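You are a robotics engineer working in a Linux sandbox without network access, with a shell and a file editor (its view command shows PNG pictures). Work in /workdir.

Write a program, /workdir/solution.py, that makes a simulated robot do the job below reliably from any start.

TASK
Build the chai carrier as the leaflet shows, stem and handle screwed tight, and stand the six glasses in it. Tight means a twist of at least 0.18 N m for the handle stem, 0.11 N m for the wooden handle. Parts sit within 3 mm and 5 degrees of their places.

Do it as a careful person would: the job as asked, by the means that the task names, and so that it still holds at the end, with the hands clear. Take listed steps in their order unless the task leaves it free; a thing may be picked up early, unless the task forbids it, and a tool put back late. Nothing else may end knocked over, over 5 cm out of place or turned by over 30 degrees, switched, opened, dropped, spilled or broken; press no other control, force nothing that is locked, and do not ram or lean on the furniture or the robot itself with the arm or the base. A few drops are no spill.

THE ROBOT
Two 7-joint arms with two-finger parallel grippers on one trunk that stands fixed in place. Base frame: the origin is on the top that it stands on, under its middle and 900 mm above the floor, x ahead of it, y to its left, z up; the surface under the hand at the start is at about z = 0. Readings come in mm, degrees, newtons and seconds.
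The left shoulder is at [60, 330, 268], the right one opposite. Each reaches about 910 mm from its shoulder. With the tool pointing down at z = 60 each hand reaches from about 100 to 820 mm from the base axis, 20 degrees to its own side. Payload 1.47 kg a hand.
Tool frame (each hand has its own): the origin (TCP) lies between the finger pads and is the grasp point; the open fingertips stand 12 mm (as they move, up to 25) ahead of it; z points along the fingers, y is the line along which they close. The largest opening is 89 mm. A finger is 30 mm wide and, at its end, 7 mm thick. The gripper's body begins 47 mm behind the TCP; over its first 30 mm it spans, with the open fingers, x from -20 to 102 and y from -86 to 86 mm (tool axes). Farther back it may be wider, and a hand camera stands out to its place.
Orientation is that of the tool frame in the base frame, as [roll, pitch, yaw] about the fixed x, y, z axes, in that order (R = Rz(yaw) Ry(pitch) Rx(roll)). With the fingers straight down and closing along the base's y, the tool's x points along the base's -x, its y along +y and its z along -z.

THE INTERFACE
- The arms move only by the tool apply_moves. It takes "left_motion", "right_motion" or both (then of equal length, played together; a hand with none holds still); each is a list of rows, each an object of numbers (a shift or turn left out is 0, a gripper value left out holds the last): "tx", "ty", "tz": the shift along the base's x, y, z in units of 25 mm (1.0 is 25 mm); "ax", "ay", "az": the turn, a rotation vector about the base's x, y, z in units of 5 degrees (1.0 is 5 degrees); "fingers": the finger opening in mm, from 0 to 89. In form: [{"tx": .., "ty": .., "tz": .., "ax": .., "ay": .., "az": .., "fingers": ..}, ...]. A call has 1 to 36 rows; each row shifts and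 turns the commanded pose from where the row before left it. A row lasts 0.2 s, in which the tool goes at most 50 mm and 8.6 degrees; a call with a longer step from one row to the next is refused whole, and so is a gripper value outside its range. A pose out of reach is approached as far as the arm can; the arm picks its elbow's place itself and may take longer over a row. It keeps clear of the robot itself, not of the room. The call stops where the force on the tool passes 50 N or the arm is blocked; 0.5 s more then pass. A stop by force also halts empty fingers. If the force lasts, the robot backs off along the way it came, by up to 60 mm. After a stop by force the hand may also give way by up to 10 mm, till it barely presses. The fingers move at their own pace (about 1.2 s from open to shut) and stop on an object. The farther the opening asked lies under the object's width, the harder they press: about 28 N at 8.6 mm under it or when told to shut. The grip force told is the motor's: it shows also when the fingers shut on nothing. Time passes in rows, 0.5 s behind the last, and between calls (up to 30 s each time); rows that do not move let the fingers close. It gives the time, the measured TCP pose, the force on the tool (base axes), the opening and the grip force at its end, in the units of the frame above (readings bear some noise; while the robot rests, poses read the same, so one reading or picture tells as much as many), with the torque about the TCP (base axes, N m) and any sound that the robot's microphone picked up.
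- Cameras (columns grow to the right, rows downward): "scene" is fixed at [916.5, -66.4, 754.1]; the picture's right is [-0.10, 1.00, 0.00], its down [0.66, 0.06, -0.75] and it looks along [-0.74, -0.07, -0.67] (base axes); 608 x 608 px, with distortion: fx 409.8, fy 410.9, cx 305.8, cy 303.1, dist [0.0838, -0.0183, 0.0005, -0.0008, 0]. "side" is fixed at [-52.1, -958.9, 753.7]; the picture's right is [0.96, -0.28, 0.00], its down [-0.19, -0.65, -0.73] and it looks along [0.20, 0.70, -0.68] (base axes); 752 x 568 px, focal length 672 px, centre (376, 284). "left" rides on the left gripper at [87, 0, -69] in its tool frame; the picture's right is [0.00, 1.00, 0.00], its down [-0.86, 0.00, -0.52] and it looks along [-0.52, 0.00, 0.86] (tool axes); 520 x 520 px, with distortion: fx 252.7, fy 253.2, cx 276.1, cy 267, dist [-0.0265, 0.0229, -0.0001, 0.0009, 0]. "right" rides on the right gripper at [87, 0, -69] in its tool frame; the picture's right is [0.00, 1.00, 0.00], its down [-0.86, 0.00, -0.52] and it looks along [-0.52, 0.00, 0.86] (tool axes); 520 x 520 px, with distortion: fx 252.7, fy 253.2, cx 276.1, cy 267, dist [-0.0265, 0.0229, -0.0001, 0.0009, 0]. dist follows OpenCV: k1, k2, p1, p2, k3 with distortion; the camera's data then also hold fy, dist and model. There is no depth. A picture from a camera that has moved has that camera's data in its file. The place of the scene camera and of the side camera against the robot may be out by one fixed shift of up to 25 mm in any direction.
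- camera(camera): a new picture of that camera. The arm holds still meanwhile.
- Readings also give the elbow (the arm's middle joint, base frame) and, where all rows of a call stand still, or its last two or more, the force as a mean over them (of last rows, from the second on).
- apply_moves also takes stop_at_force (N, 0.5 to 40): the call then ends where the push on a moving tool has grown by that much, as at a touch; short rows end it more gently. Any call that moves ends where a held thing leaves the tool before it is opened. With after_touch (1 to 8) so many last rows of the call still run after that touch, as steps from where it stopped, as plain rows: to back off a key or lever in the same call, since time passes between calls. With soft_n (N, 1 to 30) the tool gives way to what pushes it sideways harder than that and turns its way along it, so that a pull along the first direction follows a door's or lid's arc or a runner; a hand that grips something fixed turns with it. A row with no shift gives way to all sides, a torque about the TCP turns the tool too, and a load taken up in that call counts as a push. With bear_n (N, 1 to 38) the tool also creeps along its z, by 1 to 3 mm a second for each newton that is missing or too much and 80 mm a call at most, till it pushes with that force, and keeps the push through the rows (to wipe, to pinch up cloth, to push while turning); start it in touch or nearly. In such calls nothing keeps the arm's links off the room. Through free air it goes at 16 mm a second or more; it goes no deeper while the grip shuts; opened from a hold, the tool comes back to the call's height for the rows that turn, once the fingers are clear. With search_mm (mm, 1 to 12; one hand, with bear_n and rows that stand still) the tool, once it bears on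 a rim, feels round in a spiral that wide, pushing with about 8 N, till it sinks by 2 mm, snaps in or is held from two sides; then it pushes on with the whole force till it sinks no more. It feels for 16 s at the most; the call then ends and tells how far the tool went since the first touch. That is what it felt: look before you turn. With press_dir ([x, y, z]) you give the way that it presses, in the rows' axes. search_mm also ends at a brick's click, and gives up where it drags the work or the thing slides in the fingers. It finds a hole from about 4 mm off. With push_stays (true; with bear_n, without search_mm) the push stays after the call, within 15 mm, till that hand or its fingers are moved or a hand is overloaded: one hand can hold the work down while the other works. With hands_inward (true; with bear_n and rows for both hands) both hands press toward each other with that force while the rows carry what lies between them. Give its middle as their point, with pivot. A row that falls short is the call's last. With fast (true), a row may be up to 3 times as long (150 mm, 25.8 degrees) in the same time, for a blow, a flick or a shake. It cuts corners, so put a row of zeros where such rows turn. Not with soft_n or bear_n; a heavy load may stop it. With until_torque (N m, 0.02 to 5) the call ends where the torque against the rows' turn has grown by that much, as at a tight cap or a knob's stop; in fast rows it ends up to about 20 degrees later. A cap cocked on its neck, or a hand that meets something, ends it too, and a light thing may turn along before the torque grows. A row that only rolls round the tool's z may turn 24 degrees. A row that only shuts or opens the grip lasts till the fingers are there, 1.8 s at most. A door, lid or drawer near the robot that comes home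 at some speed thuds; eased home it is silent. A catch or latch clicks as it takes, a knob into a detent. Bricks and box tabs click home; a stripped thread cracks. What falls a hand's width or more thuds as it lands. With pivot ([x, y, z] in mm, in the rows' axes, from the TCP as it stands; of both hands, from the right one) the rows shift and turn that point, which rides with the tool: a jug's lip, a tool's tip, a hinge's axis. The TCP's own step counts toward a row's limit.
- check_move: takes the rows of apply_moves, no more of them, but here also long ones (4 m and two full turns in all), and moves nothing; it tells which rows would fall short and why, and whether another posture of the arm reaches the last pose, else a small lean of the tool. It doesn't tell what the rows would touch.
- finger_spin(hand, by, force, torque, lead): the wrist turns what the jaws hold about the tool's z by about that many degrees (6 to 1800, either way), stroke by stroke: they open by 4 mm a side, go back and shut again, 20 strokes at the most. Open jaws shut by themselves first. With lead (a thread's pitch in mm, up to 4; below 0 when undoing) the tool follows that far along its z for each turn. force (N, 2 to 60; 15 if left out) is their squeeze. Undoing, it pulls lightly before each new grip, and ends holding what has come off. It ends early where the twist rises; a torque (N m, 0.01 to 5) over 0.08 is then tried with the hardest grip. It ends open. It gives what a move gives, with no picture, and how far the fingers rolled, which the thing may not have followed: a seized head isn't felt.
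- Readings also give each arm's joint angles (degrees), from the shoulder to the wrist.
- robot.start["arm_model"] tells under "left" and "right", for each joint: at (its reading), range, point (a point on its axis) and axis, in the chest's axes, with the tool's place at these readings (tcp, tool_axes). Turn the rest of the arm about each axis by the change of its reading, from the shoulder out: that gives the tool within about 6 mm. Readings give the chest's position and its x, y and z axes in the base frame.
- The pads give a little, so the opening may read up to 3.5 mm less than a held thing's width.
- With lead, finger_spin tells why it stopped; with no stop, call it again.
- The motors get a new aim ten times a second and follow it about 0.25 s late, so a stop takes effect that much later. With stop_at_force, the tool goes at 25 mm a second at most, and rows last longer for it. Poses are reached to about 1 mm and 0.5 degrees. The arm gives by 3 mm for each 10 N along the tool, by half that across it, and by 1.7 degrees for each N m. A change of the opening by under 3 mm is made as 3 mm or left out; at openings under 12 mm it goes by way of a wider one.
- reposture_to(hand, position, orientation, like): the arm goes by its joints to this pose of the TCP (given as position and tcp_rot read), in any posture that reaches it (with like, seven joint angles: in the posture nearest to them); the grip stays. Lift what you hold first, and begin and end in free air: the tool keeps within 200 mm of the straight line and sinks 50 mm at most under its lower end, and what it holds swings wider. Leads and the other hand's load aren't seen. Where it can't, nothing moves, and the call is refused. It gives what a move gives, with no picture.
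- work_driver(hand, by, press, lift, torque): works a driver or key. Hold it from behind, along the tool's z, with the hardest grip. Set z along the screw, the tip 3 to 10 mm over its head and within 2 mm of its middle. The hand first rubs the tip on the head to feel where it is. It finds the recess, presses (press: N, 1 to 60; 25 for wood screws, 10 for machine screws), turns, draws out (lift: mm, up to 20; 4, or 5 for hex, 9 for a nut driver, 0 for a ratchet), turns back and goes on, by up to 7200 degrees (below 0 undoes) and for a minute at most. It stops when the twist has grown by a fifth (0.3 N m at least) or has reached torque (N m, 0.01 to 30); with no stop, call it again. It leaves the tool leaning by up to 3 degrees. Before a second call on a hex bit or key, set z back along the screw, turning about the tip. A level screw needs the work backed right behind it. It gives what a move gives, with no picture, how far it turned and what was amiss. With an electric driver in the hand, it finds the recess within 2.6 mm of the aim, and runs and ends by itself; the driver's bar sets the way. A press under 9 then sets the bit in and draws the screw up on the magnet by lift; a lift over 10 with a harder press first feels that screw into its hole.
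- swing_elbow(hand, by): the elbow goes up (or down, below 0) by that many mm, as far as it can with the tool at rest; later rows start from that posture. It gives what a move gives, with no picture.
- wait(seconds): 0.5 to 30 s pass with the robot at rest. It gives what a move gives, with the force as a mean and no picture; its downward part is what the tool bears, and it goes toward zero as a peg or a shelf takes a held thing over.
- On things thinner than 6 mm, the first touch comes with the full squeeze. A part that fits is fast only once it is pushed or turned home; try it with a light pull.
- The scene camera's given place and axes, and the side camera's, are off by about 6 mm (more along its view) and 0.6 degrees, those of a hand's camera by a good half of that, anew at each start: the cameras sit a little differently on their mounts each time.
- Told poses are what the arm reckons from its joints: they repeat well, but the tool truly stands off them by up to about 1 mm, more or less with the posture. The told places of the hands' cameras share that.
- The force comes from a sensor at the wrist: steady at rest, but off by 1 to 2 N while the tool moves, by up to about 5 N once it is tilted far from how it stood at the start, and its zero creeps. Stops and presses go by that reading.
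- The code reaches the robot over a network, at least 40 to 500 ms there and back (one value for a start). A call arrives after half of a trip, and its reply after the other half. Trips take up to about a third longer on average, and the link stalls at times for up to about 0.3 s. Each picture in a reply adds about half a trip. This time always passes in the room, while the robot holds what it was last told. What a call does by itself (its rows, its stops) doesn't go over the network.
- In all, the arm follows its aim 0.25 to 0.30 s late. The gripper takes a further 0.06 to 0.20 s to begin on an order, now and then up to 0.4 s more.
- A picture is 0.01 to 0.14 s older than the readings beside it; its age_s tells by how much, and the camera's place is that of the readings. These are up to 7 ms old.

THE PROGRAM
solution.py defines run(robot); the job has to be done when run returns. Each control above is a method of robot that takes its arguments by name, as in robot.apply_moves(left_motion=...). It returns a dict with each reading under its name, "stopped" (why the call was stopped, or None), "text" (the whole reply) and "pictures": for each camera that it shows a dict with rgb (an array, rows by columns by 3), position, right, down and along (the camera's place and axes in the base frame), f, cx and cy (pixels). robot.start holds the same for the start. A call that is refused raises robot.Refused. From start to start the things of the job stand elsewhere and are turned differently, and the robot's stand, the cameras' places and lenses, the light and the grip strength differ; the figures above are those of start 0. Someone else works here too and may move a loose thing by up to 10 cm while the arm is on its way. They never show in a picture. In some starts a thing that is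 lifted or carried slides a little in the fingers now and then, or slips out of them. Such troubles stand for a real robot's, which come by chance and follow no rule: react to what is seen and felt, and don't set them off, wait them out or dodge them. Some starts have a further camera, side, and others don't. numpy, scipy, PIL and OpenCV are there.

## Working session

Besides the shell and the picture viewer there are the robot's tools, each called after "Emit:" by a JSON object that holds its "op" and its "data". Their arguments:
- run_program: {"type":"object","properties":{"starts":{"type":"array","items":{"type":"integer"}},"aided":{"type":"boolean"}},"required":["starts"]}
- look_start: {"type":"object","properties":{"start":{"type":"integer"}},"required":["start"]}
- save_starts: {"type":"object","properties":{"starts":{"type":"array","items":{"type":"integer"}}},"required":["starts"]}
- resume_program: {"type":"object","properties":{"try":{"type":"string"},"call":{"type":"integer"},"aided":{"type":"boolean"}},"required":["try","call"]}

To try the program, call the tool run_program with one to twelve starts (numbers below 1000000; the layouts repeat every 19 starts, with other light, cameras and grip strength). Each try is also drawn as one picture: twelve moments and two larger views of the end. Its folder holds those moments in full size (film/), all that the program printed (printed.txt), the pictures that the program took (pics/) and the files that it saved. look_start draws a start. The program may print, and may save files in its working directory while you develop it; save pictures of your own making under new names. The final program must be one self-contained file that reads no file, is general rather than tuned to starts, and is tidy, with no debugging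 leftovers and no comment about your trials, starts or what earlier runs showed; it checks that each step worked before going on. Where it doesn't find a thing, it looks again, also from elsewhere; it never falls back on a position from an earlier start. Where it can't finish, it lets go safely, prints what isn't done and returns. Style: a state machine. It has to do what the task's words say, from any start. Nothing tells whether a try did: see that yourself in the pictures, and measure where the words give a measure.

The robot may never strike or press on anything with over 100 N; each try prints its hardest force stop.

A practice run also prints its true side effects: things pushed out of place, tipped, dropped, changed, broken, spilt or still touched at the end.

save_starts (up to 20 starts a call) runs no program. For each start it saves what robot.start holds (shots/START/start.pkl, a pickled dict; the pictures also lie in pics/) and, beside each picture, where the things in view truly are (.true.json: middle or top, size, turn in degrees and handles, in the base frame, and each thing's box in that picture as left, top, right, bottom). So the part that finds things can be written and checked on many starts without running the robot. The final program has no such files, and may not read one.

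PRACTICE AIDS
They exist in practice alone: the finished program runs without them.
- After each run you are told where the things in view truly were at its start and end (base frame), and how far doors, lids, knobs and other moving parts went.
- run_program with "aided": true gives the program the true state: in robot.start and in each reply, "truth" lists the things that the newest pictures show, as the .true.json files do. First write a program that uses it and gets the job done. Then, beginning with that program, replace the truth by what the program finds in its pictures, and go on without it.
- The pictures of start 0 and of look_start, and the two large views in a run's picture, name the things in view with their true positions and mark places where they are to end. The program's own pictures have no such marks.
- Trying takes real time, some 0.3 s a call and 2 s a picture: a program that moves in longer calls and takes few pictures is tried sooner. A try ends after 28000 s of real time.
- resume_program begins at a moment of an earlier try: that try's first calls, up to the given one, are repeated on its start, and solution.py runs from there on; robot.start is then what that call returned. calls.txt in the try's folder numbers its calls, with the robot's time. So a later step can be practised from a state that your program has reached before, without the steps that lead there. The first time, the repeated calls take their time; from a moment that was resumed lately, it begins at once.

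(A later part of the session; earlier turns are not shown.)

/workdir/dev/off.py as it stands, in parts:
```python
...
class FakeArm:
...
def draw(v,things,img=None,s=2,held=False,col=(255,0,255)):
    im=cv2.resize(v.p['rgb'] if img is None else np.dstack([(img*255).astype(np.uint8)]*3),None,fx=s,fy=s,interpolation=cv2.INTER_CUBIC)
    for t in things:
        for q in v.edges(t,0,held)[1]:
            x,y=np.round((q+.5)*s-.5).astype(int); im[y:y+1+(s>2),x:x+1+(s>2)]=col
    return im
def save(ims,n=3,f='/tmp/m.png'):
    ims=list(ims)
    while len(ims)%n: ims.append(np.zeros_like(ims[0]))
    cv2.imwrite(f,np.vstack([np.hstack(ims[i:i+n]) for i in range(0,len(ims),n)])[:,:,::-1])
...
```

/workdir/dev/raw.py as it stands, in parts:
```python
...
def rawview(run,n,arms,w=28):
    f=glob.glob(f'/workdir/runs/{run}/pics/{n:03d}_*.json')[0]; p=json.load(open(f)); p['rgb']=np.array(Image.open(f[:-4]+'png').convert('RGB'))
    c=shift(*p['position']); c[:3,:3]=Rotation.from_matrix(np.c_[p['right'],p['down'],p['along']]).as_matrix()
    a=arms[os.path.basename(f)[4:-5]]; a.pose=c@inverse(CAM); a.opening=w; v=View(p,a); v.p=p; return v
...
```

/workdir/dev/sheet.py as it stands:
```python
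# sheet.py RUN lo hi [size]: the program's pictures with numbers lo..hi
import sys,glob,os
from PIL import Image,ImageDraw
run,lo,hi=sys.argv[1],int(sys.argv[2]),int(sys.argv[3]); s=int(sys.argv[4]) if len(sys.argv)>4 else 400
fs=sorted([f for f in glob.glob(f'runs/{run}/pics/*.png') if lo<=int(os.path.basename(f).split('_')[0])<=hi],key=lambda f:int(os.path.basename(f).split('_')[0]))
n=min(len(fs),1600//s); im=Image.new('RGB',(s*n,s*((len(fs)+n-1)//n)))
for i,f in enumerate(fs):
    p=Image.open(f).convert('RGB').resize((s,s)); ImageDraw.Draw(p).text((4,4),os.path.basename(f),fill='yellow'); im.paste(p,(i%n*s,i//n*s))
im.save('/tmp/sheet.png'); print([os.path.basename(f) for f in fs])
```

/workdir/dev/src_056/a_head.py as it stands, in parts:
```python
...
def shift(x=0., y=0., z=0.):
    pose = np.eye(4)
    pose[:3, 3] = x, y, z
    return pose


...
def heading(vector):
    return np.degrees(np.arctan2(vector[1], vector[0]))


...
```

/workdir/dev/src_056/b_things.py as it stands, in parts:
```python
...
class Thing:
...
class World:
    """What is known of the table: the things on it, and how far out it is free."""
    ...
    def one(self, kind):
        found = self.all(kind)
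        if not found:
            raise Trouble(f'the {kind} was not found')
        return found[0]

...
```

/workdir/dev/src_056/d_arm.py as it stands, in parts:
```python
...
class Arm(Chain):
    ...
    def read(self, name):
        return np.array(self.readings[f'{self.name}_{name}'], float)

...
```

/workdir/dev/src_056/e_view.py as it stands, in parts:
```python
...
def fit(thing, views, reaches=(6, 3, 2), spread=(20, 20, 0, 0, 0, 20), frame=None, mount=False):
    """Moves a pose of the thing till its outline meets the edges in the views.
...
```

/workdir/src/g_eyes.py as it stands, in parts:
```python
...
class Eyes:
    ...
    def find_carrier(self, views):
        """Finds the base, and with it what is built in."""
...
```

Emit:
{"op": "run_program", "data": {"starts": [436,437,438,439,440,441,442,443,444,445,446,447], "aided": false}}

```text
start 436: the program ran to its end; ended at 855 s after 514 calls; force stops 0; side effects: none; picture: runs/066_start436/film.png
truly, at the start (base frame, mm): carrier base middle [255.0, -117.0, 39.0], turned 169.0 degrees; glass rack middle [255.0, -385.0, 23.0], turned -77.0 degrees; brass pillar middle [429.0, -280.0, 36.0], turned 90.0 degrees; brass pillar middle [429.0, -320.0, 36.0], turned 90.0 degrees; brass pillar middle [429.0, -360.0, 36.0], turned 90.0 degrees; brass pillar middle [429.0, -400.0, 36.0], turned 90.0 degrees; chai glass middle [236.0, 109.0, 43.0], turned -179.0 degrees; chai glass middle [116.0, 50.0, 43.0], turned 38.0 degrees; chai glass middle [366.0, 122.0, 43.0], turned 179.0 degrees; chai glass middle [122.0, 215.0, 43.0], turned 45.0 degrees; chai glass middle [247.0, 285.0, 43.0], turned 82.0 degrees; chai glass middle [370.0, 221.0, 43.0], turned 111.0 degrees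; handle stem middle [262.0, 189.0, 13.0], turned 146.0 degrees; wooden handle middle [429.0, -452.0, 32.0], turned 0.0 degrees; watering can middle [650.0, -320.0, 105.0], turned 160.0 degrees; leaflet middle [580.0, 134.0, 133.0], turned -90.0 degrees
truly, at the end (base frame, mm): carrier base middle [256.0, -117.0, 39.0], turned 169.0 degrees; glass rack middle [256.0, -117.0, 59.0], turned -11.0 degrees; brass pillar middle [358.0, -211.0, 36.0], turned -133.0 degrees; brass pillar middle [386.0, -69.0, 36.0], turned 157.0 degrees; brass pillar middle [154.0, -24.0, 36.0], turned 166.0 degrees; brass pillar middle [126.0, -165.0, 36.0], turned -94.0 degrees; chai glass middle [266.0, -74.0, 59.0], turned 106.0 degrees; chai glass middle [249.0, -160.0, 59.0], turned 45.0 degrees; chai glass middle [342.0, -89.0, 59.0], turned 136.0 degrees; chai glass middle [172.0, -145.0, 59.0], turned -119.0 degrees; chai glass middle [188.0, -61.0, 59.0], turned 93.0 degrees; chai glass middle [325.0, -175.0, 59.0], turned 26.0 degrees; handle stem middle [256.0, -117.0, 107.0], turned -98.0 degrees; wooden handle middle [256.0, -117.0, 156.0], turned 166.0 degrees
truly, parts that move: spray bottle trigger turns from 0 (shut) to 20 (open) degrees: -0 at the start, -0 to -0 on the way, -0 at the end
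The chai carrier is built and the six glasses stand in it.

start 437: the program ran to its end; ended at 921 s after 488 calls; force stops 0; side effects: none; picture: runs/066_start437/film.png
truly, at the start (base frame, mm): carrier base middle [274.0, -200.0, 39.0], turned -90.0 degrees; glass rack middle [235.0, -527.0, 23.0], turned -101.0 degrees; brass pillar middle [429.0, -380.0, 36.0], turned 90.0 degrees; brass pillar middle [429.0, -420.0, 36.0], turned 90.0 degrees; brass pillar middle [429.0, -460.0, 36.0], turned 90.0 degrees; brass pillar middle [429.0, -500.0, 36.0], turned 90.0 degrees; chai glass middle [25.0, -160.0, 43.0], turned -34.0 degrees; chai glass middle [417.0, -12.0, 43.0], turned 159.0 degrees; chai glass middle [178.0, -12.0, 43.0], turned -57.0 degrees; chai glass middle [397.0, 263.0, 43.0], turned 88.0 degrees; chai glass middle [278.0, 202.0, 43.0], turned 43.0 degrees; chai glass middle [322.0, 101.0, 43.0], turned -10.0 degrees; handle stem middle [420.0, -199.0, 13.0], turned 58.0 degrees; wooden handle middle [429.0, -552.0, 32.0], turned 0.0 degrees; leaflet middle [591.0, -21.0, 133.0], turned -91.0 degrees; spray bottle trigger middle [767.0, -94.0, 225.0], turned to -0.0 degrees (shut 0.0, open 20.0)
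truly, at the end (base frame, mm): carrier base middle [274.0, -195.0, 39.0], turned -90.0 degrees; glass rack middle [274.0, -194.0, 59.0], turned 90.0 degrees; brass pillar middle [346.0, -313.0, 36.0], turned 112.0 degrees; brass pillar middle [346.0, -77.0, 36.0], turned -127.0 degrees; brass pillar middle [202.0, -77.0, 36.0], turned -120.0 degrees; brass pillar middle [202.0, -313.0, 36.0], turned 174.0 degrees; chai glass middle [230.0, -116.0, 59.0], turned -102.0 degrees; chai glass middle [230.0, -194.0, 59.0], turned 133.0 degrees; chai glass middle [318.0, -194.0, 59.0], turned -145.0 degrees; chai glass middle [231.0, -272.0, 59.0], turned -114.0 degrees; chai glass middle [318.0, -272.0, 59.0], turned 40.0 degrees; chai glass middle [319.0, -116.0, 59.0], turned -41.0 degrees; handle stem middle [274.0, -195.0, 107.0], turned -71.0 degrees; wooden handle middle [274.0, -195.0, 156.0], turned 91.0 degrees; plate rest middle [235.0, -526.0, 10.0], turned -101.0 degrees
truly, parts that move: spray bottle trigger turns from 0 (shut) to 20 (open) degrees: -0 at the start, -0 to -0 on the way, -0 at the end
The chai carrier is built and the six glasses stand in it.

start 438: the program ran to its end; ended at 844 s after 506 calls; force stops 0; side effects: none; picture: runs/066_start438/film.png
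truly, at the start (base frame, mm): carrier base middle [206.0, -33.0, 39.0], turned -173.0 degrees; glass rack middle [222.0, -336.0, 23.0], turned -91.0 degrees; brass pillar middle [429.0, -180.0, 36.0], turned 90.0 degrees; brass pillar middle [429.0, -220.0, 36.0], turned 90.0 degrees; brass pillar middle [429.0, -260.0, 36.0], turned 90.0 degrees; brass pillar middle [429.0, -300.0, 36.0], turned 90.0 degrees; chai glass middle [396.0, 75.0, 43.0], turned 90.0 degrees; chai glass middle [301.0, 186.0, 43.0], turned -166.0 degrees; chai glass middle [186.0, 291.0, 43.0], turned 4.0 degrees; chai glass middle [387.0, 257.0, 43.0], turned 81.0 degrees; chai glass middle [375.0, 359.0, 43.0], turned 23.0 degrees; chai glass middle [275.0, 308.0, 43.0], turned 96.0 degrees; handle stem middle [110.0, 147.0, 13.0], turned 11.0 degrees; wooden handle middle [429.0, -352.0, 32.0], turned 0.0 degrees; leaflet middle [586.0, 226.0, 133.0], turned -85.0 degrees; parts board middle [429.0, -270.0, 12.0], turned -90.0 degrees
truly, at the end (base frame, mm): carrier base middle [217.0, -35.0, 39.0], turned 178.0 degrees; glass rack middle [216.0, -35.0, 59.0], turned -2.0 degrees; brass pillar middle [333.0, -110.0, 36.0], turned 148.0 degrees; brass pillar middle [337.0, 34.0, 36.0], turned 51.0 degrees; brass pillar middle [100.0, 40.0, 36.0], turned 25.0 degrees; brass pillar middle [96.0, -104.0, 36.0], turned 168.0 degrees; chai glass middle [215.0, -79.0, 59.0], turned 115.0 degrees; chai glass middle [218.0, 9.0, 59.0], turned -168.0 degrees; chai glass middle [295.0, 6.0, 59.0], turned -14.0 degrees; chai glass middle [294.0, -81.0, 59.0], turned 101.0 degrees; chai glass middle [137.0, -77.0, 59.0], turned -159.0 degrees; chai glass middle [139.0, 11.0, 59.0], turned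 75.0 degrees; handle stem middle [217.0, -35.0, 107.0], turned -70.0 degrees; wooden handle middle [217.0, -35.0, 156.0], turned 175.0 degrees
The chai carrier is built and the six glasses stand in it.

start 439: the program ran to its end; ended at 960 s after 559 calls; force stops 0; side effects: none; picture: runs/066_start439/film.png
truly, at the start (base frame, mm): carrier base middle [224.0, -250.0, 39.0], turned -90.0 degrees; glass rack middle [133.0, -550.0, 23.0], turned -99.0 degrees; brass pillar middle [379.0, -430.0, 36.0], turned 90.0 degrees; brass pillar middle [379.0, -470.0, 36.0], turned 90.0 degrees; brass pillar middle [379.0, -510.0, 36.0], turned 90.0 degrees; brass pillar middle [379.0, -550.0, 36.0], turned 90.0 degrees; chai glass middle [362.0, -279.0, 43.0], turned 113.0 degrees; chai glass middle [288.0, -67.0, 43.0], turned -70.0 degrees; chai glass middle [48.0, -233.0, 43.0], turned 19.0 degrees; chai glass middle [359.0, 25.0, 43.0], turned 133.0 degrees; chai glass middle [366.0, 123.0, 43.0], turned -93.0 degrees; chai glass middle [215.0, 155.0, 43.0], turned 175.0 degrees; handle stem middle [149.0, 40.0, 13.0], turned -113.0 degrees; wooden handle middle [379.0, -602.0, 32.0], turned 0.0 degrees; leaflet middle [540.0, -106.0, 133.0], turned -82.0 degrees; watering can middle [600.0, -470.0, 105.0], turned 160.0 degrees
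truly, at the end (base frame, mm): carrier base middle [308.0, -238.0, 39.0], turned -90.0 degrees; glass rack middle [309.0, -238.0, 59.0], turned 89.0 degrees; brass pillar middle [379.0, -356.0, 36.0], turned 16.0 degrees; brass pillar middle [237.0, -119.0, 36.0], turned -137.0 degrees; brass pillar middle [381.0, -120.0, 36.0], turned -78.0 degrees; brass pillar middle [235.0, -355.0, 36.0], turned -137.0 degrees; chai glass middle [354.0, -160.0, 59.0], turned -140.0 degrees; chai glass middle [353.0, -239.0, 59.0], turned 10.0 degrees; chai glass middle [266.0, -160.0, 59.0], turned -18.0 degrees; chai glass middle [265.0, -238.0, 59.0], turned 22.0 degrees; chai glass middle [352.0, -317.0, 59.0], turned 68.0 degrees; chai glass middle [264.0, -317.0, 59.0], turned -16.0 degrees; handle stem middle [308.0, -238.0, 107.0], turned -120.0 degrees; wooden handle middle [308.0, -238.0, 156.0], turned 90.0 degrees; plate rest middle [134.0, -550.0, 10.0], turned -99.0 degrees
The chai carrier is built and the six glasses stand in it.

start 440: the program ran to its end; ended at 1104 s after 530 calls; force stops 0; side effects: none; picture: runs/066_start440/film.png
truly, at the start (base frame, mm): carrier base middle [274.0, 0.0, 39.0], turned -90.0 degrees; glass rack middle [257.0, -343.0, 23.0], turned -103.0 degrees; brass pillar middle [429.0, -180.0, 36.0], turned 90.0 degrees; brass pillar middle [429.0, -220.0, 36.0], turned 90.0 degrees; brass pillar middle [429.0, -260.0, 36.0], turned 90.0 degrees; brass pillar middle [429.0, -300.0, 36.0], turned 90.0 degrees; chai glass middle [109.0, 136.0, 43.0], turned 46.0 degrees; chai glass middle [359.0, 395.0, 43.0], turned 49.0 degrees; chai glass middle [93.0, 28.0, 43.0], turned 76.0 degrees; chai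 glass middle [375.0, 275.0, 43.0], turned 59.0 degrees; chai glass middle [413.0, 126.0, 43.0], turned -18.0 degrees; chai glass middle [231.0, 224.0, 43.0], turned 129.0 degrees; handle stem middle [115.0, -67.0, 13.0], turned -134.0 degrees; wooden handle middle [429.0, -352.0, 32.0], turned 0.0 degrees; leaflet middle [596.0, 152.0, 133.0], turned -85.0 degrees; flask cup middle [810.0, 350.0, 241.0], turned 90.0 degrees
truly, at the end (base frame, mm): carrier base middle [274.0, 1.0, 39.0], turned -90.0 degrees; glass rack middle [274.0, 1.0, 59.0], turned -90.0 degrees; brass pillar middle [346.0, -117.0, 36.0], turned 97.0 degrees; brass pillar middle [203.0, -117.0, 36.0], turned 77.0 degrees; brass pillar middle [202.0, 118.0, 36.0], turned 161.0 degrees; brass pillar middle [346.0, 119.0, 36.0], turned 146.0 degrees; chai glass middle [231.0, -77.0, 59.0], turned 49.0 degrees; chai glass middle [230.0, 79.0, 59.0], turned -91.0 degrees; chai glass middle [319.0, 1.0, 59.0], turned 53.0 degrees; chai glass middle [319.0, -79.0, 59.0], turned -44.0 degrees; chai glass middle [231.0, 0.0, 59.0], turned -11.0 degrees; chai glass middle [319.0, 80.0, 59.0], turned 116.0 degrees; handle stem middle [274.0, 1.0, 107.0], turned -29.0 degrees; wooden handle middle [274.0, 1.0, 156.0], turned -94.0 degrees
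truly, parts that move: spray bottle trigger turns from 0 (shut) to 20 (open) degrees: -0 at the start, -0 to -0 on the way, -0 at the end
The chai carrier is built and the six glasses stand in it.

start 441: the program ran to its end; ended at 1722 s after 986 calls; force stops 0; side effects: none; picture: runs/066_start441/film.png
truly, at the start (base frame, mm): carrier base middle [200.0, -84.0, 39.0], turned 89.0 degrees; glass rack middle [246.0, -407.0, 23.0], turned -92.0 degrees; brass pillar middle [429.0, -280.0, 36.0], turned 90.0 degrees; brass pillar middle [429.0, -320.0, 36.0], turned 90.0 degrees; brass pillar middle [429.0, -360.0, 36.0], turned 90.0 degrees; brass pillar middle [429.0, -400.0, 36.0], turned 90.0 degrees; chai glass middle [150.0, 235.0, 43.0], turned -39.0 degrees; chai glass middle [194.0, 102.0, 43.0], turned 174.0 degrees; chai glass middle [289.0, 99.0, 43.0], turned -74.0 degrees; chai glass middle [408.0, -1.0, 43.0], turned 105.0 degrees; chai glass middle [422.0, 258.0, 43.0], turned 98.0 degrees; chai glass middle [248.0, 209.0, 43.0], turned 36.0 degrees; handle stem middle [393.0, -100.0, 13.0], turned 68.0 degrees; wooden handle middle [429.0, -452.0, 32.0], turned 0.0 degrees; leaflet middle [604.0, 50.0, 133.0], turned -89.0 degrees; parts board middle [429.0, -370.0, 12.0], turned -90.0 degrees
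truly, at the end (base frame, mm): carrier base middle [199.0, -84.0, 39.0], turned 89.0 degrees; glass rack middle [200.0, -84.0, 64.0], turned 88.0 degrees; brass pillar middle [274.0, 32.0, 36.0], turned 43.0 degrees; brass pillar middle [129.0, 35.0, 36.0], turned -172.0 degrees; brass pillar middle [268.0, -204.0, 36.0], turned 173.0 degrees; brass pillar middle [124.0, -201.0, 36.0], turned -103.0 degrees; chai glass middle [150.0, 235.0, 43.0], turned -39.0 degrees; chai glass middle [194.0, 102.0, 43.0], turned 174.0 degrees; chai glass middle [289.0, 99.0, 43.0], turned -74.0 degrees; chai glass middle [408.0, -1.0, 43.0], turned 105.0 degrees; chai glass middle [422.0, 258.0, 43.0], turned 98.0 degrees; chai glass middle [248.0, 209.0, 43.0], turned 36.0 degrees; handle stem middle [381.0, -120.0, 45.0], turned 166.0 degrees; wooden handle middle [428.0, -452.0, 32.0], turned 1.0 degrees; plate rest middle [245.0, -407.0, 10.0], turned -92.0 degrees; leaflet middle [604.0, 50.0, 133.0], turned -89.0 degrees
Not done: pillar (1), rack (1), stem (1), glass (6), handle (1), tightening the stem, tightening the handle
Last troubles: the carrier is not where it was; the carrier is not where it was; the pillar does not show in its seat

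start 442: the program ran to its end; ended at 990 s after 543 calls; force stops 0; side effects: none; picture: runs/066_start442/film.png
truly, at the start (base frame, mm): carrier base middle [220.0, -56.0, 39.0], turned -7.0 degrees; glass rack middle [243.0, -347.0, 23.0], turned -69.0 degrees; brass pillar middle [429.0, -180.0, 36.0], turned 90.0 degrees; brass pillar middle [429.0, -220.0, 36.0], turned 90.0 degrees; brass pillar middle [429.0, -260.0, 36.0], turned 90.0 degrees; brass pillar middle [429.0, -300.0, 36.0], turned 90.0 degrees; chai glass middle [190.0, 123.0, 43.0], turned -155.0 degrees; chai glass middle [235.0, 437.0, 43.0], turned 175.0 degrees; chai glass middle [83.0, 170.0, 43.0], turned 114.0 degrees; chai glass middle [356.0, 220.0, 43.0], turned -152.0 degrees; chai glass middle [395.0, 304.0, 43.0], turned 179.0 degrees; chai glass middle [288.0, 317.0, 43.0], turned 150.0 degrees; handle stem middle [242.0, 226.0, 13.0], turned -167.0 degrees; wooden handle middle [429.0, -352.0, 32.0], turned 0.0 degrees; watering can middle [650.0, -220.0, 105.0], turned 160.0 degrees; parts board middle [429.0, -270.0, 12.0], turned -90.0 degrees
truly, at the end (base frame, mm): carrier base middle [219.0, -55.0, 39.0], turned -7.0 degrees; glass rack middle [218.0, -55.0, 59.0], turned -7.0 degrees; brass pillar middle [327.0, -140.0, 36.0], turned 123.0 degrees; brass pillar middle [344.0, 3.0, 36.0], turned 169.0 degrees; brass pillar middle [110.0, 31.0, 36.0], turned 35.0 degrees; brass pillar middle [93.0, -112.0, 36.0], turned -147.0 degrees; chai glass middle [225.0, -10.0, 59.0], turned -118.0 degrees; chai glass middle [135.0, -89.0, 59.0], turned -40.0 degrees; chai glass middle [212.0, -98.0, 59.0], turned 130.0 degrees; chai glass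 middle [290.0, -108.0, 59.0], turned -103.0 degrees; chai glass middle [147.0, -2.0, 59.0], turned 115.0 degrees; chai glass middle [302.0, -21.0, 59.0], turned 177.0 degrees; handle stem middle [219.0, -55.0, 107.0], turned -88.0 degrees; wooden handle middle [219.0, -55.0, 156.0], turned 171.0 degrees
truly, parts that move: spray bottle trigger turns from 0 (shut) to 20 (open) degrees: -0 at the start, -0 to -0 on the way, -0 at the end
The chai carrier is built and the six glasses stand in it.

start 443: the program ran to its end; ended at 1241 s after 606 calls; force stops 0; side effects: none; picture: runs/066_start443/film.png
truly, at the start (base frame, mm): carrier base middle [264.0, -110.0, 39.0], turned -92.0 degrees; glass rack middle [239.0, -436.0, 23.0], turned -107.0 degrees; brass pillar middle [427.0, -281.0, 36.0], turned 89.0 degrees; brass pillar middle [426.0, -321.0, 36.0], turned 89.0 degrees; brass pillar middle [426.0, -361.0, 36.0], turned 89.0 degrees; brass pillar middle [425.0, -401.0, 36.0], turned 89.0 degrees; chai glass middle [131.0, 163.0, 43.0], turned -2.0 degrees; chai glass middle [308.0, 261.0, 43.0], turned 82.0 degrees; chai glass middle [416.0, 57.0, 43.0], turned -105.0 degrees; chai glass middle [334.0, 124.0, 43.0], turned 3.0 degrees; chai glass middle [121.0, 59.0, 43.0], turned -168.0 degrees; chai glass middle [416.0, 244.0, 43.0], turned 175.0 degrees; handle stem middle [423.0, 322.0, 13.0], turned 24.0 degrees; wooden handle middle [424.0, -453.0, 32.0], turned -1.0 degrees; watering can middle [650.0, -320.0, 105.0], turned 160.0 degrees; parts board middle [425.0, -371.0, 12.0], turned -91.0 degrees
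truly, at the end (base frame, mm): carrier base middle [265.0, -110.0, 39.0], turned -92.0 degrees; glass rack middle [266.0, -110.0, 59.0], turned 88.0 degrees; brass pillar middle [333.0, -230.0, 36.0], turned -102.0 degrees; brass pillar middle [342.0, 5.0, 36.0], turned 147.0 degrees; brass pillar middle [198.0, 11.0, 36.0], turned -139.0 degrees; brass pillar middle [189.0, -225.0, 36.0], turned -110.0 degrees; chai glass middle [307.0, -190.0, 59.0], turned -6.0 degrees; chai glass middle [225.0, -30.0, 59.0], turned 173.0 degrees; chai glass middle [310.0, -112.0, 59.0], turned 116.0 degrees; chai glass middle [313.0, -34.0, 59.0], turned -1.0 degrees; chai glass middle [223.0, -108.0, 59.0], turned -121.0 degrees; chai glass middle [219.0, -186.0, 59.0], turned 146.0 degrees; handle stem middle [265.0, -110.0, 107.0], turned -78.0 degrees; wooden handle middle [265.0, -110.0, 156.0], turned 88.0 degrees; plate rest middle [240.0, -433.0, 10.0], turned -106.0 degrees
The chai carrier is built and the six glasses stand in it.

start 444: the program ran to its end; ended at 504 s after 285 calls; force stops 0; side effects: none; picture: runs/066_start444/film.png
truly, at the start (base frame, mm): carrier base middle [304.0, -204.0, 39.0], turned -90.0 degrees; glass rack middle [253.0, -496.0, 23.0], turned -89.0 degrees; brass pillar middle [429.0, -380.0, 36.0], turned 90.0 degrees; brass pillar middle [429.0, -420.0, 36.0], turned 90.0 degrees; brass pillar middle [429.0, -460.0, 36.0], turned 90.0 degrees; brass pillar middle [429.0, -500.0, 36.0], turned 90.0 degrees; chai glass middle [376.0, 26.0, 43.0], turned 98.0 degrees; chai glass middle [116.0, -120.0, 43.0], turned -78.0 degrees; chai glass middle [126.0, -10.0, 43.0], turned 55.0 degrees; chai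 glass middle [249.0, 269.0, 43.0], turned 177.0 degrees; chai glass middle [332.0, 161.0, 43.0], turned -165.0 degrees; chai glass middle [257.0, 49.0, 43.0], turned 62.0 degrees; handle stem middle [21.0, -158.0, 13.0], turned 122.0 degrees; wooden handle middle [429.0, -552.0, 32.0], turned 0.0 degrees; leaflet middle [579.0, -73.0, 133.0], turned -82.0 degrees; watering can middle [650.0, -420.0, 105.0], turned 160.0 degrees
truly, at the end (base frame, mm): carrier base middle [304.0, -204.0, 39.0], turned -90.0 degrees; glass rack middle [253.0, -496.0, 23.0], turned -89.0 degrees; brass pillar middle [429.0, -380.0, 36.0], turned 90.0 degrees; brass pillar middle [429.0, -420.0, 36.0], turned 90.0 degrees; brass pillar middle [429.0, -460.0, 36.0], turned 90.0 degrees; brass pillar middle [429.0, -500.0, 36.0], turned 90.0 degrees; chai glass middle [376.0, 26.0, 43.0], turned 98.0 degrees; chai glass middle [116.0, -120.0, 43.0], turned -78.0 degrees; chai glass middle [126.0, -10.0, 43.0], turned 55.0 degrees; chai glass middle [249.0, 269.0, 43.0], turned 177.0 degrees; chai glass middle [332.0, 161.0, 43.0], turned -165.0 degrees; chai glass middle [257.0, 49.0, 43.0], turned 62.0 degrees; handle stem middle [21.0, -158.0, 13.0], turned 122.0 degrees; wooden handle middle [429.0, -552.0, 32.0], turned 0.0 degrees; leaflet middle [579.0, -73.0, 133.0], turned -82.0 degrees; parts board middle [429.0, -470.0, 12.0], turned -90.0 degrees
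truly, parts that move: spray bottle trigger turns from 0 (shut) to 20 (open) degrees: -0 at the start, -0 to -0 on the way, -0 at the end
Not done: pillar (4), rack (1), stem (1), glass (6), handle (1), tightening the stem, tightening the handle
Last troubles: the left camera does not show the base clearly; the left camera does not show the base clearly; the left camera does not show the base clearly

start 445: the program ran to its end; ended at 903 s after 483 calls; force stops 0; side effects: none; picture: runs/066_start445/film.png
truly, at the start (base frame, mm): carrier base middle [262.0, -197.0, 39.0], turned -91.0 degrees; glass rack middle [225.0, -536.0, 23.0], turned -110.0 degrees; brass pillar middle [429.0, -380.0, 36.0], turned 90.0 degrees; brass pillar middle [429.0, -420.0, 36.0], turned 90.0 degrees; brass pillar middle [429.0, -460.0, 36.0], turned 90.0 degrees; brass pillar middle [429.0, -500.0, 36.0], turned 90.0 degrees; chai glass middle [175.0, 12.0, 43.0], turned -138.0 degrees; chai glass middle [304.0, 78.0, 43.0], turned -4.0 degrees; chai glass middle [422.0, -223.0, 43.0], turned -162.0 degrees; chai glass middle [349.0, -11.0, 43.0], turned 175.0 degrees; chai glass middle [414.0, 116.0, 43.0], turned 106.0 degrees; chai glass middle [366.0, 257.0, 43.0], turned 54.0 degrees; handle stem middle [206.0, 193.0, 13.0], turned -179.0 degrees; wooden handle middle [429.0, -552.0, 32.0], turned 0.0 degrees; leaflet middle [594.0, -59.0, 133.0], turned -92.0 degrees; parts board middle [429.0, -470.0, 12.0], turned -90.0 degrees
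truly, at the end (base frame, mm): carrier base middle [272.0, -184.0, 39.0], turned -91.0 degrees; glass rack middle [272.0, -184.0, 59.0], turned 90.0 degrees; brass pillar middle [343.0, -302.0, 36.0], turned 114.0 degrees; brass pillar middle [201.0, -65.0, 36.0], turned -109.0 degrees; brass pillar middle [345.0, -66.0, 36.0], turned -132.0 degrees; brass pillar middle [199.0, -301.0, 36.0], turned -164.0 degrees; chai glass middle [317.0, -106.0, 59.0], turned -162.0 degrees; chai glass middle [316.0, -263.0, 59.0], turned -52.0 degrees; chai glass middle [315.0, -184.0, 59.0], turned -144.0 degrees; chai glass middle [228.0, -183.0, 59.0], turned -82.0 degrees; chai glass middle [227.0, -105.0, 59.0], turned 90.0 degrees; chai glass middle [227.0, -261.0, 59.0], turned -132.0 degrees; handle stem middle [272.0, -184.0, 107.0], turned -10.0 degrees; wooden handle middle [272.0, -184.0, 156.0], turned 89.0 degrees; plate rest middle [225.0, -535.0, 10.0], turned -110.0 degrees
The chai carrier is built and the six glasses stand in it.

start 446: the program ran to its end; ended at 787 s after 477 calls; force stops 0; side effects: none; picture: runs/066_start446/film.png
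truly, at the start (base frame, mm): carrier base middle [258.0, -252.0, 39.0], turned 179.0 degrees; glass rack middle [221.0, -543.0, 23.0], turned -100.0 degrees; brass pillar middle [429.0, -380.0, 36.0], turned 90.0 degrees; brass pillar middle [429.0, -420.0, 36.0], turned 90.0 degrees; brass pillar middle [429.0, -460.0, 36.0], turned 90.0 degrees; brass pillar middle [429.0, -500.0, 36.0], turned 90.0 degrees; chai glass middle [132.0, 160.0, 43.0], turned 144.0 degrees; chai glass middle [306.0, -88.0, 43.0], turned -178.0 degrees; chai glass middle [389.0, 22.0, 43.0], turned 69.0 degrees; chai glass middle [254.0, 70.0, 43.0], turned 167.0 degrees; chai glass middle [406.0, 233.0, 43.0], turned 172.0 degrees; chai glass middle [108.0, -1.0, 43.0], turned 133.0 degrees; handle stem middle [213.0, -114.0, 13.0], turned -14.0 degrees; wooden handle middle [429.0, -552.0, 32.0], turned 0.0 degrees; leaflet middle [578.0, -67.0, 133.0], turned -94.0 degrees; spray bottle trigger middle [767.0, -94.0, 225.0], turned to -0.0 degrees (shut 0.0, open 20.0)
truly, at the end (base frame, mm): carrier base middle [291.0, -250.0, 39.0], turned -161.0 degrees; glass rack middle [291.0, -250.0, 59.0], turned 19.0 degrees; brass pillar middle [380.0, -145.0, 36.0], turned 135.0 degrees; brass pillar middle [426.0, -280.0, 36.0], turned 144.0 degrees; brass pillar middle [202.0, -356.0, 36.0], turned -24.0 degrees; brass pillar middle [156.0, -220.0, 36.0], turned -86.0 degrees; chai glass middle [231.0, -316.0, 59.0], turned 180.0 degrees; chai glass middle [277.0, -208.0, 59.0], turned 171.0 degrees; chai glass middle [306.0, -292.0, 59.0], turned 69.0 degrees; chai glass middle [379.0, -266.0, 59.0], turned 171.0 degrees; chai glass middle [204.0, -233.0, 59.0], turned 50.0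 degrees; chai glass middle [351.0, -183.0, 59.0], turned 155.0 degrees; handle stem middle [291.0, -250.0, 107.0], turned 1.0 degrees; wooden handle middle [291.0, -250.0, 156.0], turned -162.0 degrees; plate rest middle [221.0, -543.0, 10.0], turned -100.0 degrees
truly, parts that move: spray bottle trigger turns from 0 (shut) to 20 (open) degrees: -0 at the start, -0 to -0 on the way, -0 at the end
The chai carrier is built and the six glasses stand in it.

start 447: the program ran to its end; ended at 868 s after 506 calls; force stops 0; side effects: none; picture: runs/066_start447/film.png
truly, at the start (base frame, mm): carrier base middle [245.0, -251.0, 39.0], turned -89.0 degrees; glass rack middle [153.0, -533.0, 23.0], turned -87.0 degrees; brass pillar middle [379.0, -430.0, 36.0], turned 90.0 degrees; brass pillar middle [379.0, -470.0, 36.0], turned 90.0 degrees; brass pillar middle [379.0, -510.0, 36.0], turned 90.0 degrees; brass pillar middle [379.0, -550.0, 36.0], turned 90.0 degrees; chai glass middle [232.0, 11.0, 43.0], turned -42.0 degrees; chai glass middle [317.0, 198.0, 43.0], turned 148.0 degrees; chai glass middle [335.0, -54.0, 43.0], turned 69.0 degrees; chai glass middle [327.0, 75.0, 43.0], turned 12.0 degrees; chai glass middle [16.0, -144.0, 43.0], turned 111.0 degrees; chai glass middle [108.0, 115.0, 43.0], turned -52.0 degrees; handle stem middle [174.0, 214.0, 13.0], turned -34.0 degrees; wooden handle middle [379.0, -602.0, 32.0], turned 0.0 degrees; leaflet middle [544.0, -35.0, 133.0], turned -87.0 degrees; spray bottle trigger middle [718.0, -144.0, 225.0], turned to -0.0 degrees (shut 0.0, open 20.0)
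truly, at the end (base frame, mm): carrier base middle [294.0, -216.0, 39.0], turned -99.0 degrees; glass rack middle [294.0, -217.0, 59.0], turned 81.0 degrees; brass pillar middle [346.0, -344.0, 36.0], turned 88.0 degrees; brass pillar middle [241.0, -89.0, 36.0], turned -175.0 degrees; brass pillar middle [383.0, -111.0, 36.0], turned -55.0 degrees; brass pillar middle [204.0, -322.0, 36.0], turned -127.0 degrees; chai glass middle [250.0, -210.0, 59.0], turned -116.0 degrees; chai glass middle [239.0, -287.0, 59.0], turned -71.0 degrees; chai glass middle [336.0, -223.0, 59.0], turned 136.0 degrees; chai glass middle [349.0, -146.0, 59.0], turned 7.0 degrees; chai glass middle [262.0, -133.0, 59.0], turned 7.0 degrees; chai glass middle [325.0, -301.0, 59.0], turned -80.0 degrees; handle stem middle [294.0, -216.0, 107.0], turned -97.0 degrees; wooden handle middle [294.0, -216.0, 156.0], turned 82.0 degrees; plate rest middle [154.0, -533.0, 10.0], turned -87.0 degrees
truly, parts that move: spray bottle trigger turns from 0 (shut) to 20 (open) degrees: -0 at the start, -0 to -0 on the way, -0 at the end
The chai carrier is built and the six glasses stand in it.
```

```bash
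cd /workdir && cat dev/raw.py && ls runs/066_start444/pics | grep png | head -24 | tr '\n' ' ' && python dev/sheet.py 066_start444 1 28 400
```

```text
# views from the png+json pictures of an unlogged run; boot() repeats the first survey
exec(open('/workdir/dev/off.py').read())
import json
from PIL import Image
CAM=shift(87,0,-69); CAM[:3,:3]=Rotation.from_matrix(np.c_[(0,1,0),(-.857,0,-.515),(-.515,0,.857)]).as_matrix()
def rawview(run,n,arms,w=28):
    f=glob.glob(f'/workdir/runs/{run}/pics/{n:03d}_*.json')[0]; p=json.load(open(f)); p['rgb']=np.array(Image.open(f[:-4]+'png').convert('RGB'))
    c=shift(*p['position']); c[:3,:3]=Rotation.from_matrix(np.c_[p['right'],p['down'],p['along']]).as_matrix()
    a=arms[os.path.basename(f)[4:-5]]; a.pose=c@inverse(CAM); a.opening=w; v=View(p,a); v.p=p; return v
def boot(run):
    arms={n:FakeArm(n) for n in('right','left')}; arms['right'].trunk=[Thing('mast',shift())]+[Thing('column',shift(60,s*330)) for s in(-1,1)]
    ns=sorted({int(os.path.basename(f)[:3]) for f in glob.glob(f'/workdir/runs/{run}/pics/*.png')})[1:13]
    vs=[rawview(run,n,arms,89) for n in ns]; w=World(); e=Eyes(None,w,list(arms.values()))
    e.find_carrier(vs[:3]); e.calibrate(arms['left'],vs[:6]); e.calibrate(arms['right'],vs); print('parts',e.find_parts(vs))
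    return w,e,arms
000_left.png 000_right.png 000_scene.png 000_side.png 005_left.png 010_left.png 013_left.png 017_left.png 019_left.png 022_left.png 028_left.png 033_left.png 037_left.png 041_left.png 043_left.png 046_left.png 052_left.png 057_left.png 061_left.png 065_left.png 067_left.png 069_left.png 076_left.png 081_left.png ['005_left.png', '010_left.png', '013_left.png', '017_left.png', '019_left.png', '022_left.png', '028_left.png']
```

View /tmp/sheet.png

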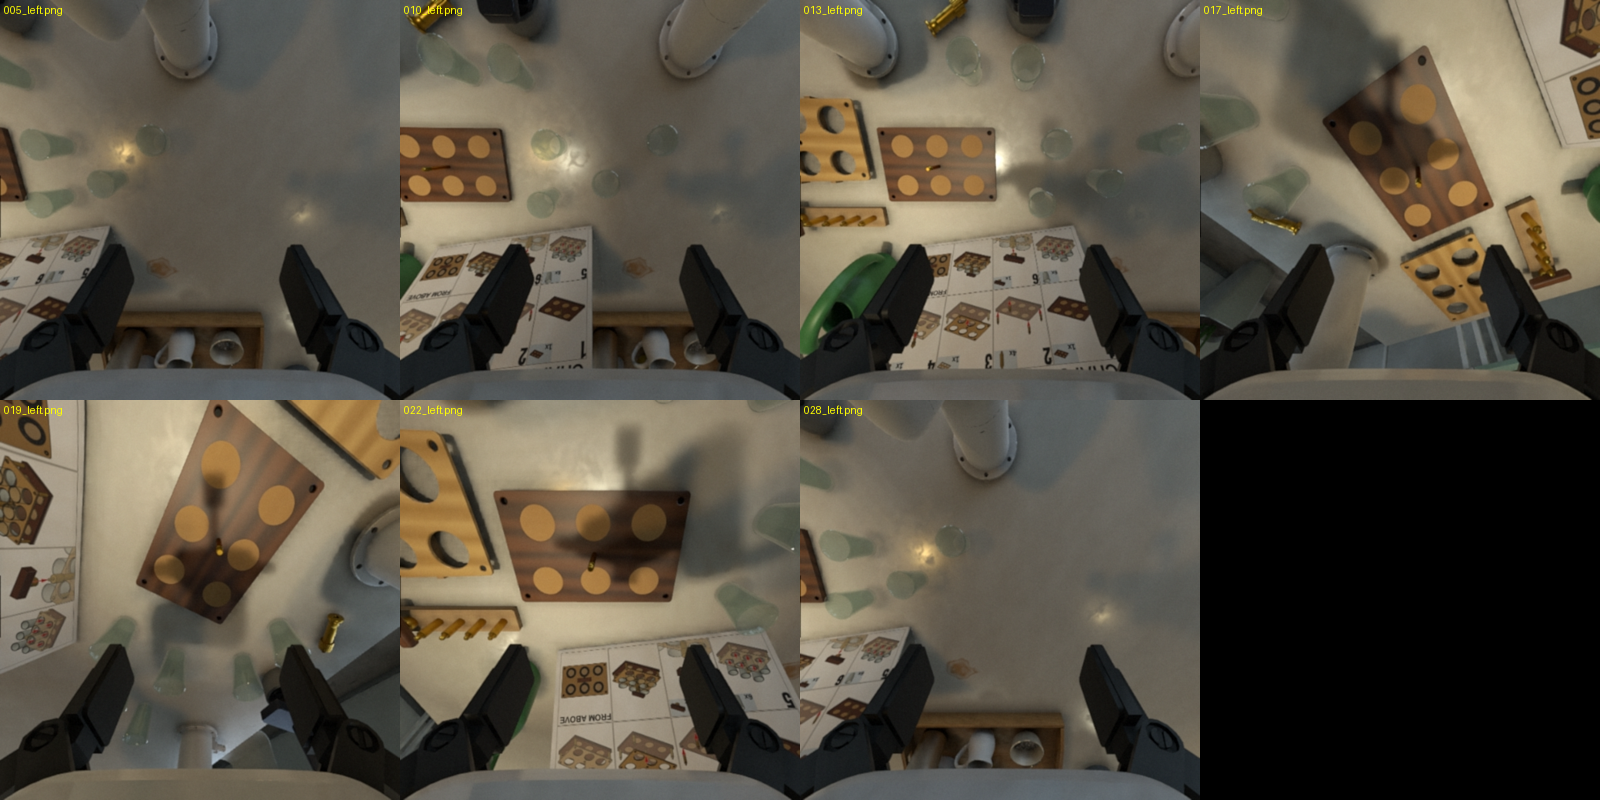

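View /workdir/runs/066_start441/film.png

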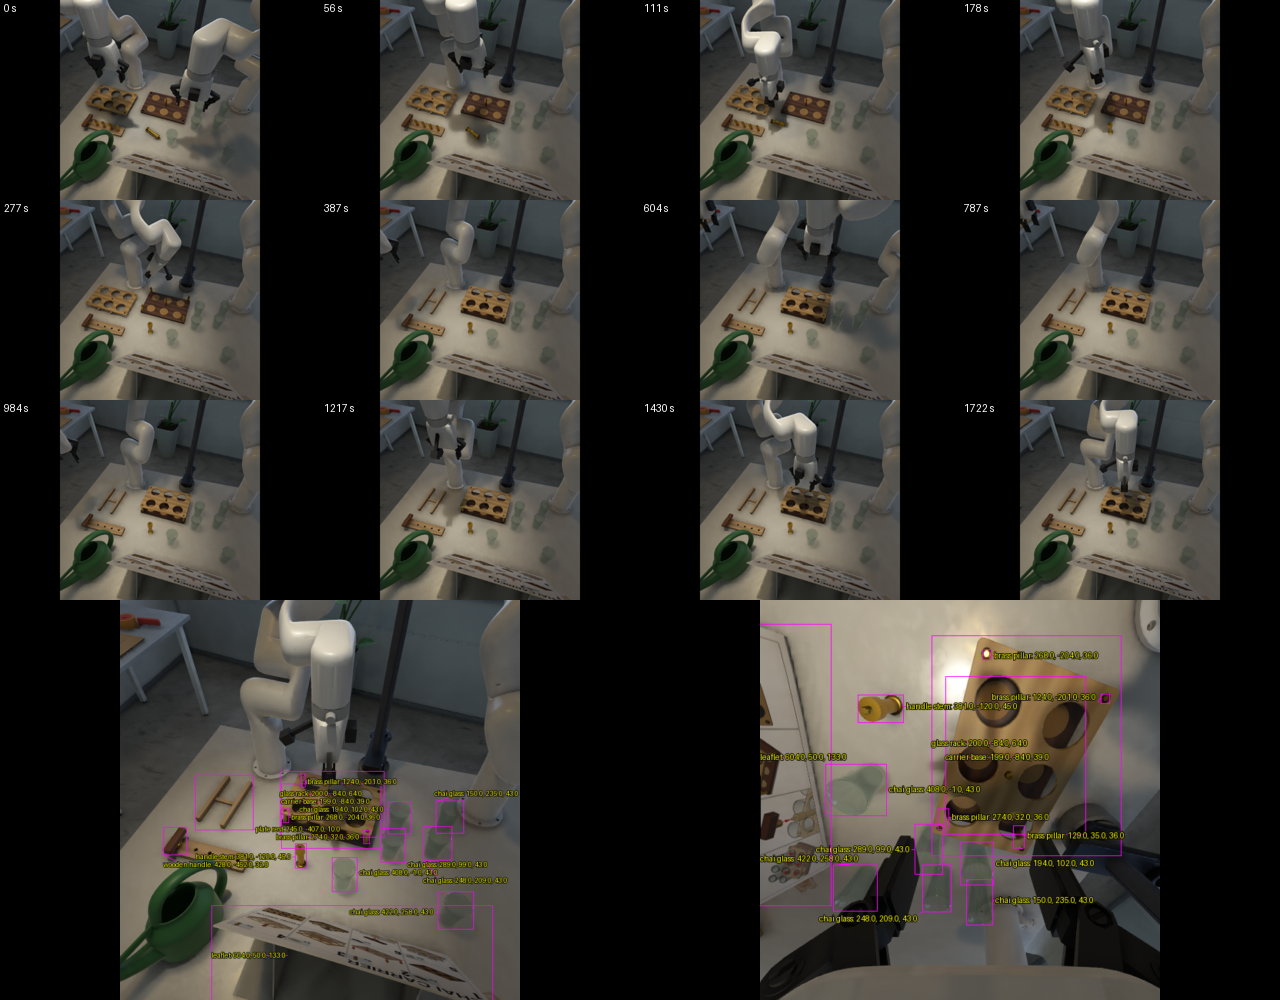

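```bash
cd /workdir && export OMP_NUM_THREADS=1 && cat > /tmp/a.py <<'EOF'
exec(open('dev/raw.py').read())
run='066_start444'
arms={n:FakeArm(n) for n in('right','left')}; arms['right'].trunk=[Thing('mast',shift())]+[Thing('column',shift(60,s*330)) for s in(-1,1)]
vs=[rawview(run,n,arms,89) for n in (5,10,13,17,19,22)]; w=World(); e=Eyes(None,w,list(arms.values()))
e.find_carrier(vs[:3]); b=w.one('base'); print(b.place,heading(b.pose[:,0]))
pose,score,_=fit(b,vs,(14,8,4,2,2),mount=True); print(pose[:3,3],heading(pose[:,0]),score,arms['left'].mount[:3,3])
b.pose=pose
print([round(fit(b,[v],()).score,2) for v in vs])
save([draw(v,[b],img=v.evidence['teak'],s=1) for v in vs[1:]])
EOF
python /tmp/a.py; python dev/sheet.py 066_start441 170 235 400; awk '$1>=160 && $1<=215{printf "%s:%.0f:%s ", $1,$2,substr($4,1,3)}' runs/066_start441/calls.txt
```

```text
[ 303.1 -209.7   -0. ] 89.88920779288867
[ 303.9 -204.4   -0. ] 89.9203147774005 0.5387543009805487 [ 1.8 -0.4 -0.7]
[np.float64(0.26), np.float64(0.54), np.float64(0.39), np.float64(0.6), np.float64(0.59), np.float64(0.61)]
['175_right.png', '180_right.png', '190_right.png', '200_right.png', '203_right.png', '205_right.png', '207_right.png', '210_right.png', '216_right.png', '227_right.png']
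160:263:che 161:263:cam 162:264:app 163:266:app 164:269:app 165:270:app 166:273:app 167:274:app 168:276:app 169:277:app 170:278:cam 171:281:rep 172:281:che 173:281:cam 174:283:app 175:283:cam 176:285:app 177:285:cam 178:291:rep 179:291:che 180:291:cam 181:293:app 182:295:rep 183:297:rep 184:297:che 185:297:cam 186:299:app 187:301:app 188:302:app 189:304:app 190:306:app 191:308:rep 192:309:rep 193:311:rep 194:311:che 195:311:cam 196:312:app 197:314:app 198:317:app 199:317:app 200:320:app 201:322:app 202:323:app 203:324:app 204:325:app 205:327:app 206:328:app 207:328:app 208:330:app 209:331:app 210:334:app 211:335:app 212:335:cam 213:337:app 214:338:app 215:340:rep 
```

View /tmp/m.png

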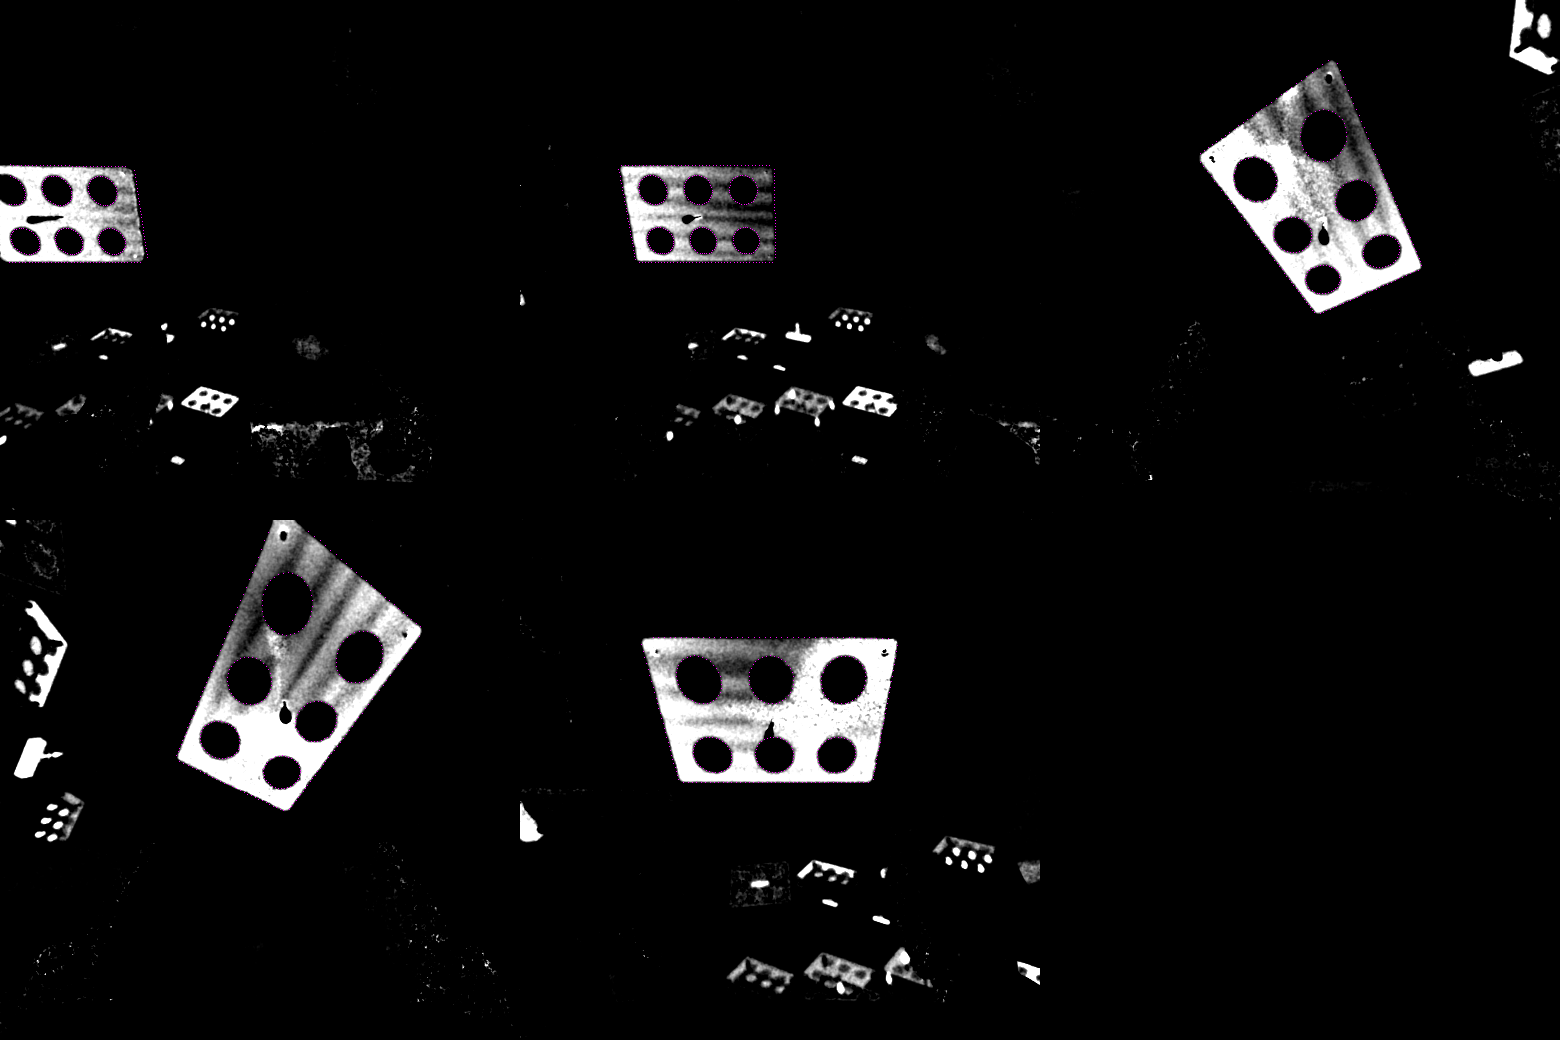

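```bash
cd /workdir && awk '$4=="camera"{printf "%s@%.0f ", $1,$2}' runs/066_start441/calls.txt | cut -c1-700; echo; ls runs/066_start441/pics | grep png | sed -n 5,70p | sed 's/.png//' | tr '\n' ' '; python dev/sheet.py 066_start441 200 262 400
```

```text
7@13 11@21 14@24 17@31 19@33 21@36 28@48 31@49 34@56 37@59 39@61 41@63 45@85 53@96 62@113 72@129 81@144 90@158 100@173 105@179 114@192 124@209 130@218 138@229 148@244 152@250 161@263 170@278 173@281 175@283 177@285 180@291 185@297 195@311 212@335 220@349 224@357 227@359 232@370 235@372 238@379 243@394 247@401 250@404 256@415 259@417 263@425 266@434 268@436 270@438 275@448 279@456 282@458 287@468 290@470 293@477 298@493 302@501 305@503 311@515 314@517 318@524 321@534 323@536 325@538 330@549 334@557 337@559 342@570 345@572 348@580 353@594 357@602 360@605 366@617 369@619 373@626 376@635 378@637 380@639 385@648 389@656 392@659 397@668 400@671 403@678 408@693 412@701 415@704 421@715 424@717 428@7

009_left 014_left 017_left 021_left 023_left 025_left 034_right 038_right 042_right 045_right 047_right 050_right 055_right 065_right 076_right 088_right 099_right 1001_left 1004_left 1009_right 1012_right 1015_right 1021_left 1025_left 1028_left 1034_right 1037_right 1041_right 1044_right 1046_right 1048_right 109_right 121_right 127_right 137_right 149_right 155_right 164_right 175_right 180_right 190_right 200_right 203_right 205_right 207_right 210_right 216_right 227_right 245_right 254_left 258_left 261_left 267_right 270_right 273_right 279_left 283_left 286_left 293_right 296_right 300_right 304_right 306_right 308_right 313_left 317_left ['200_right.png', '203_right.png', '205_right.png', '207_right.png', '210_right.png', '216_right.png', '227_right.png', '245_right.png', '254_left.png', '258_left.png', '261_left.png']
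```

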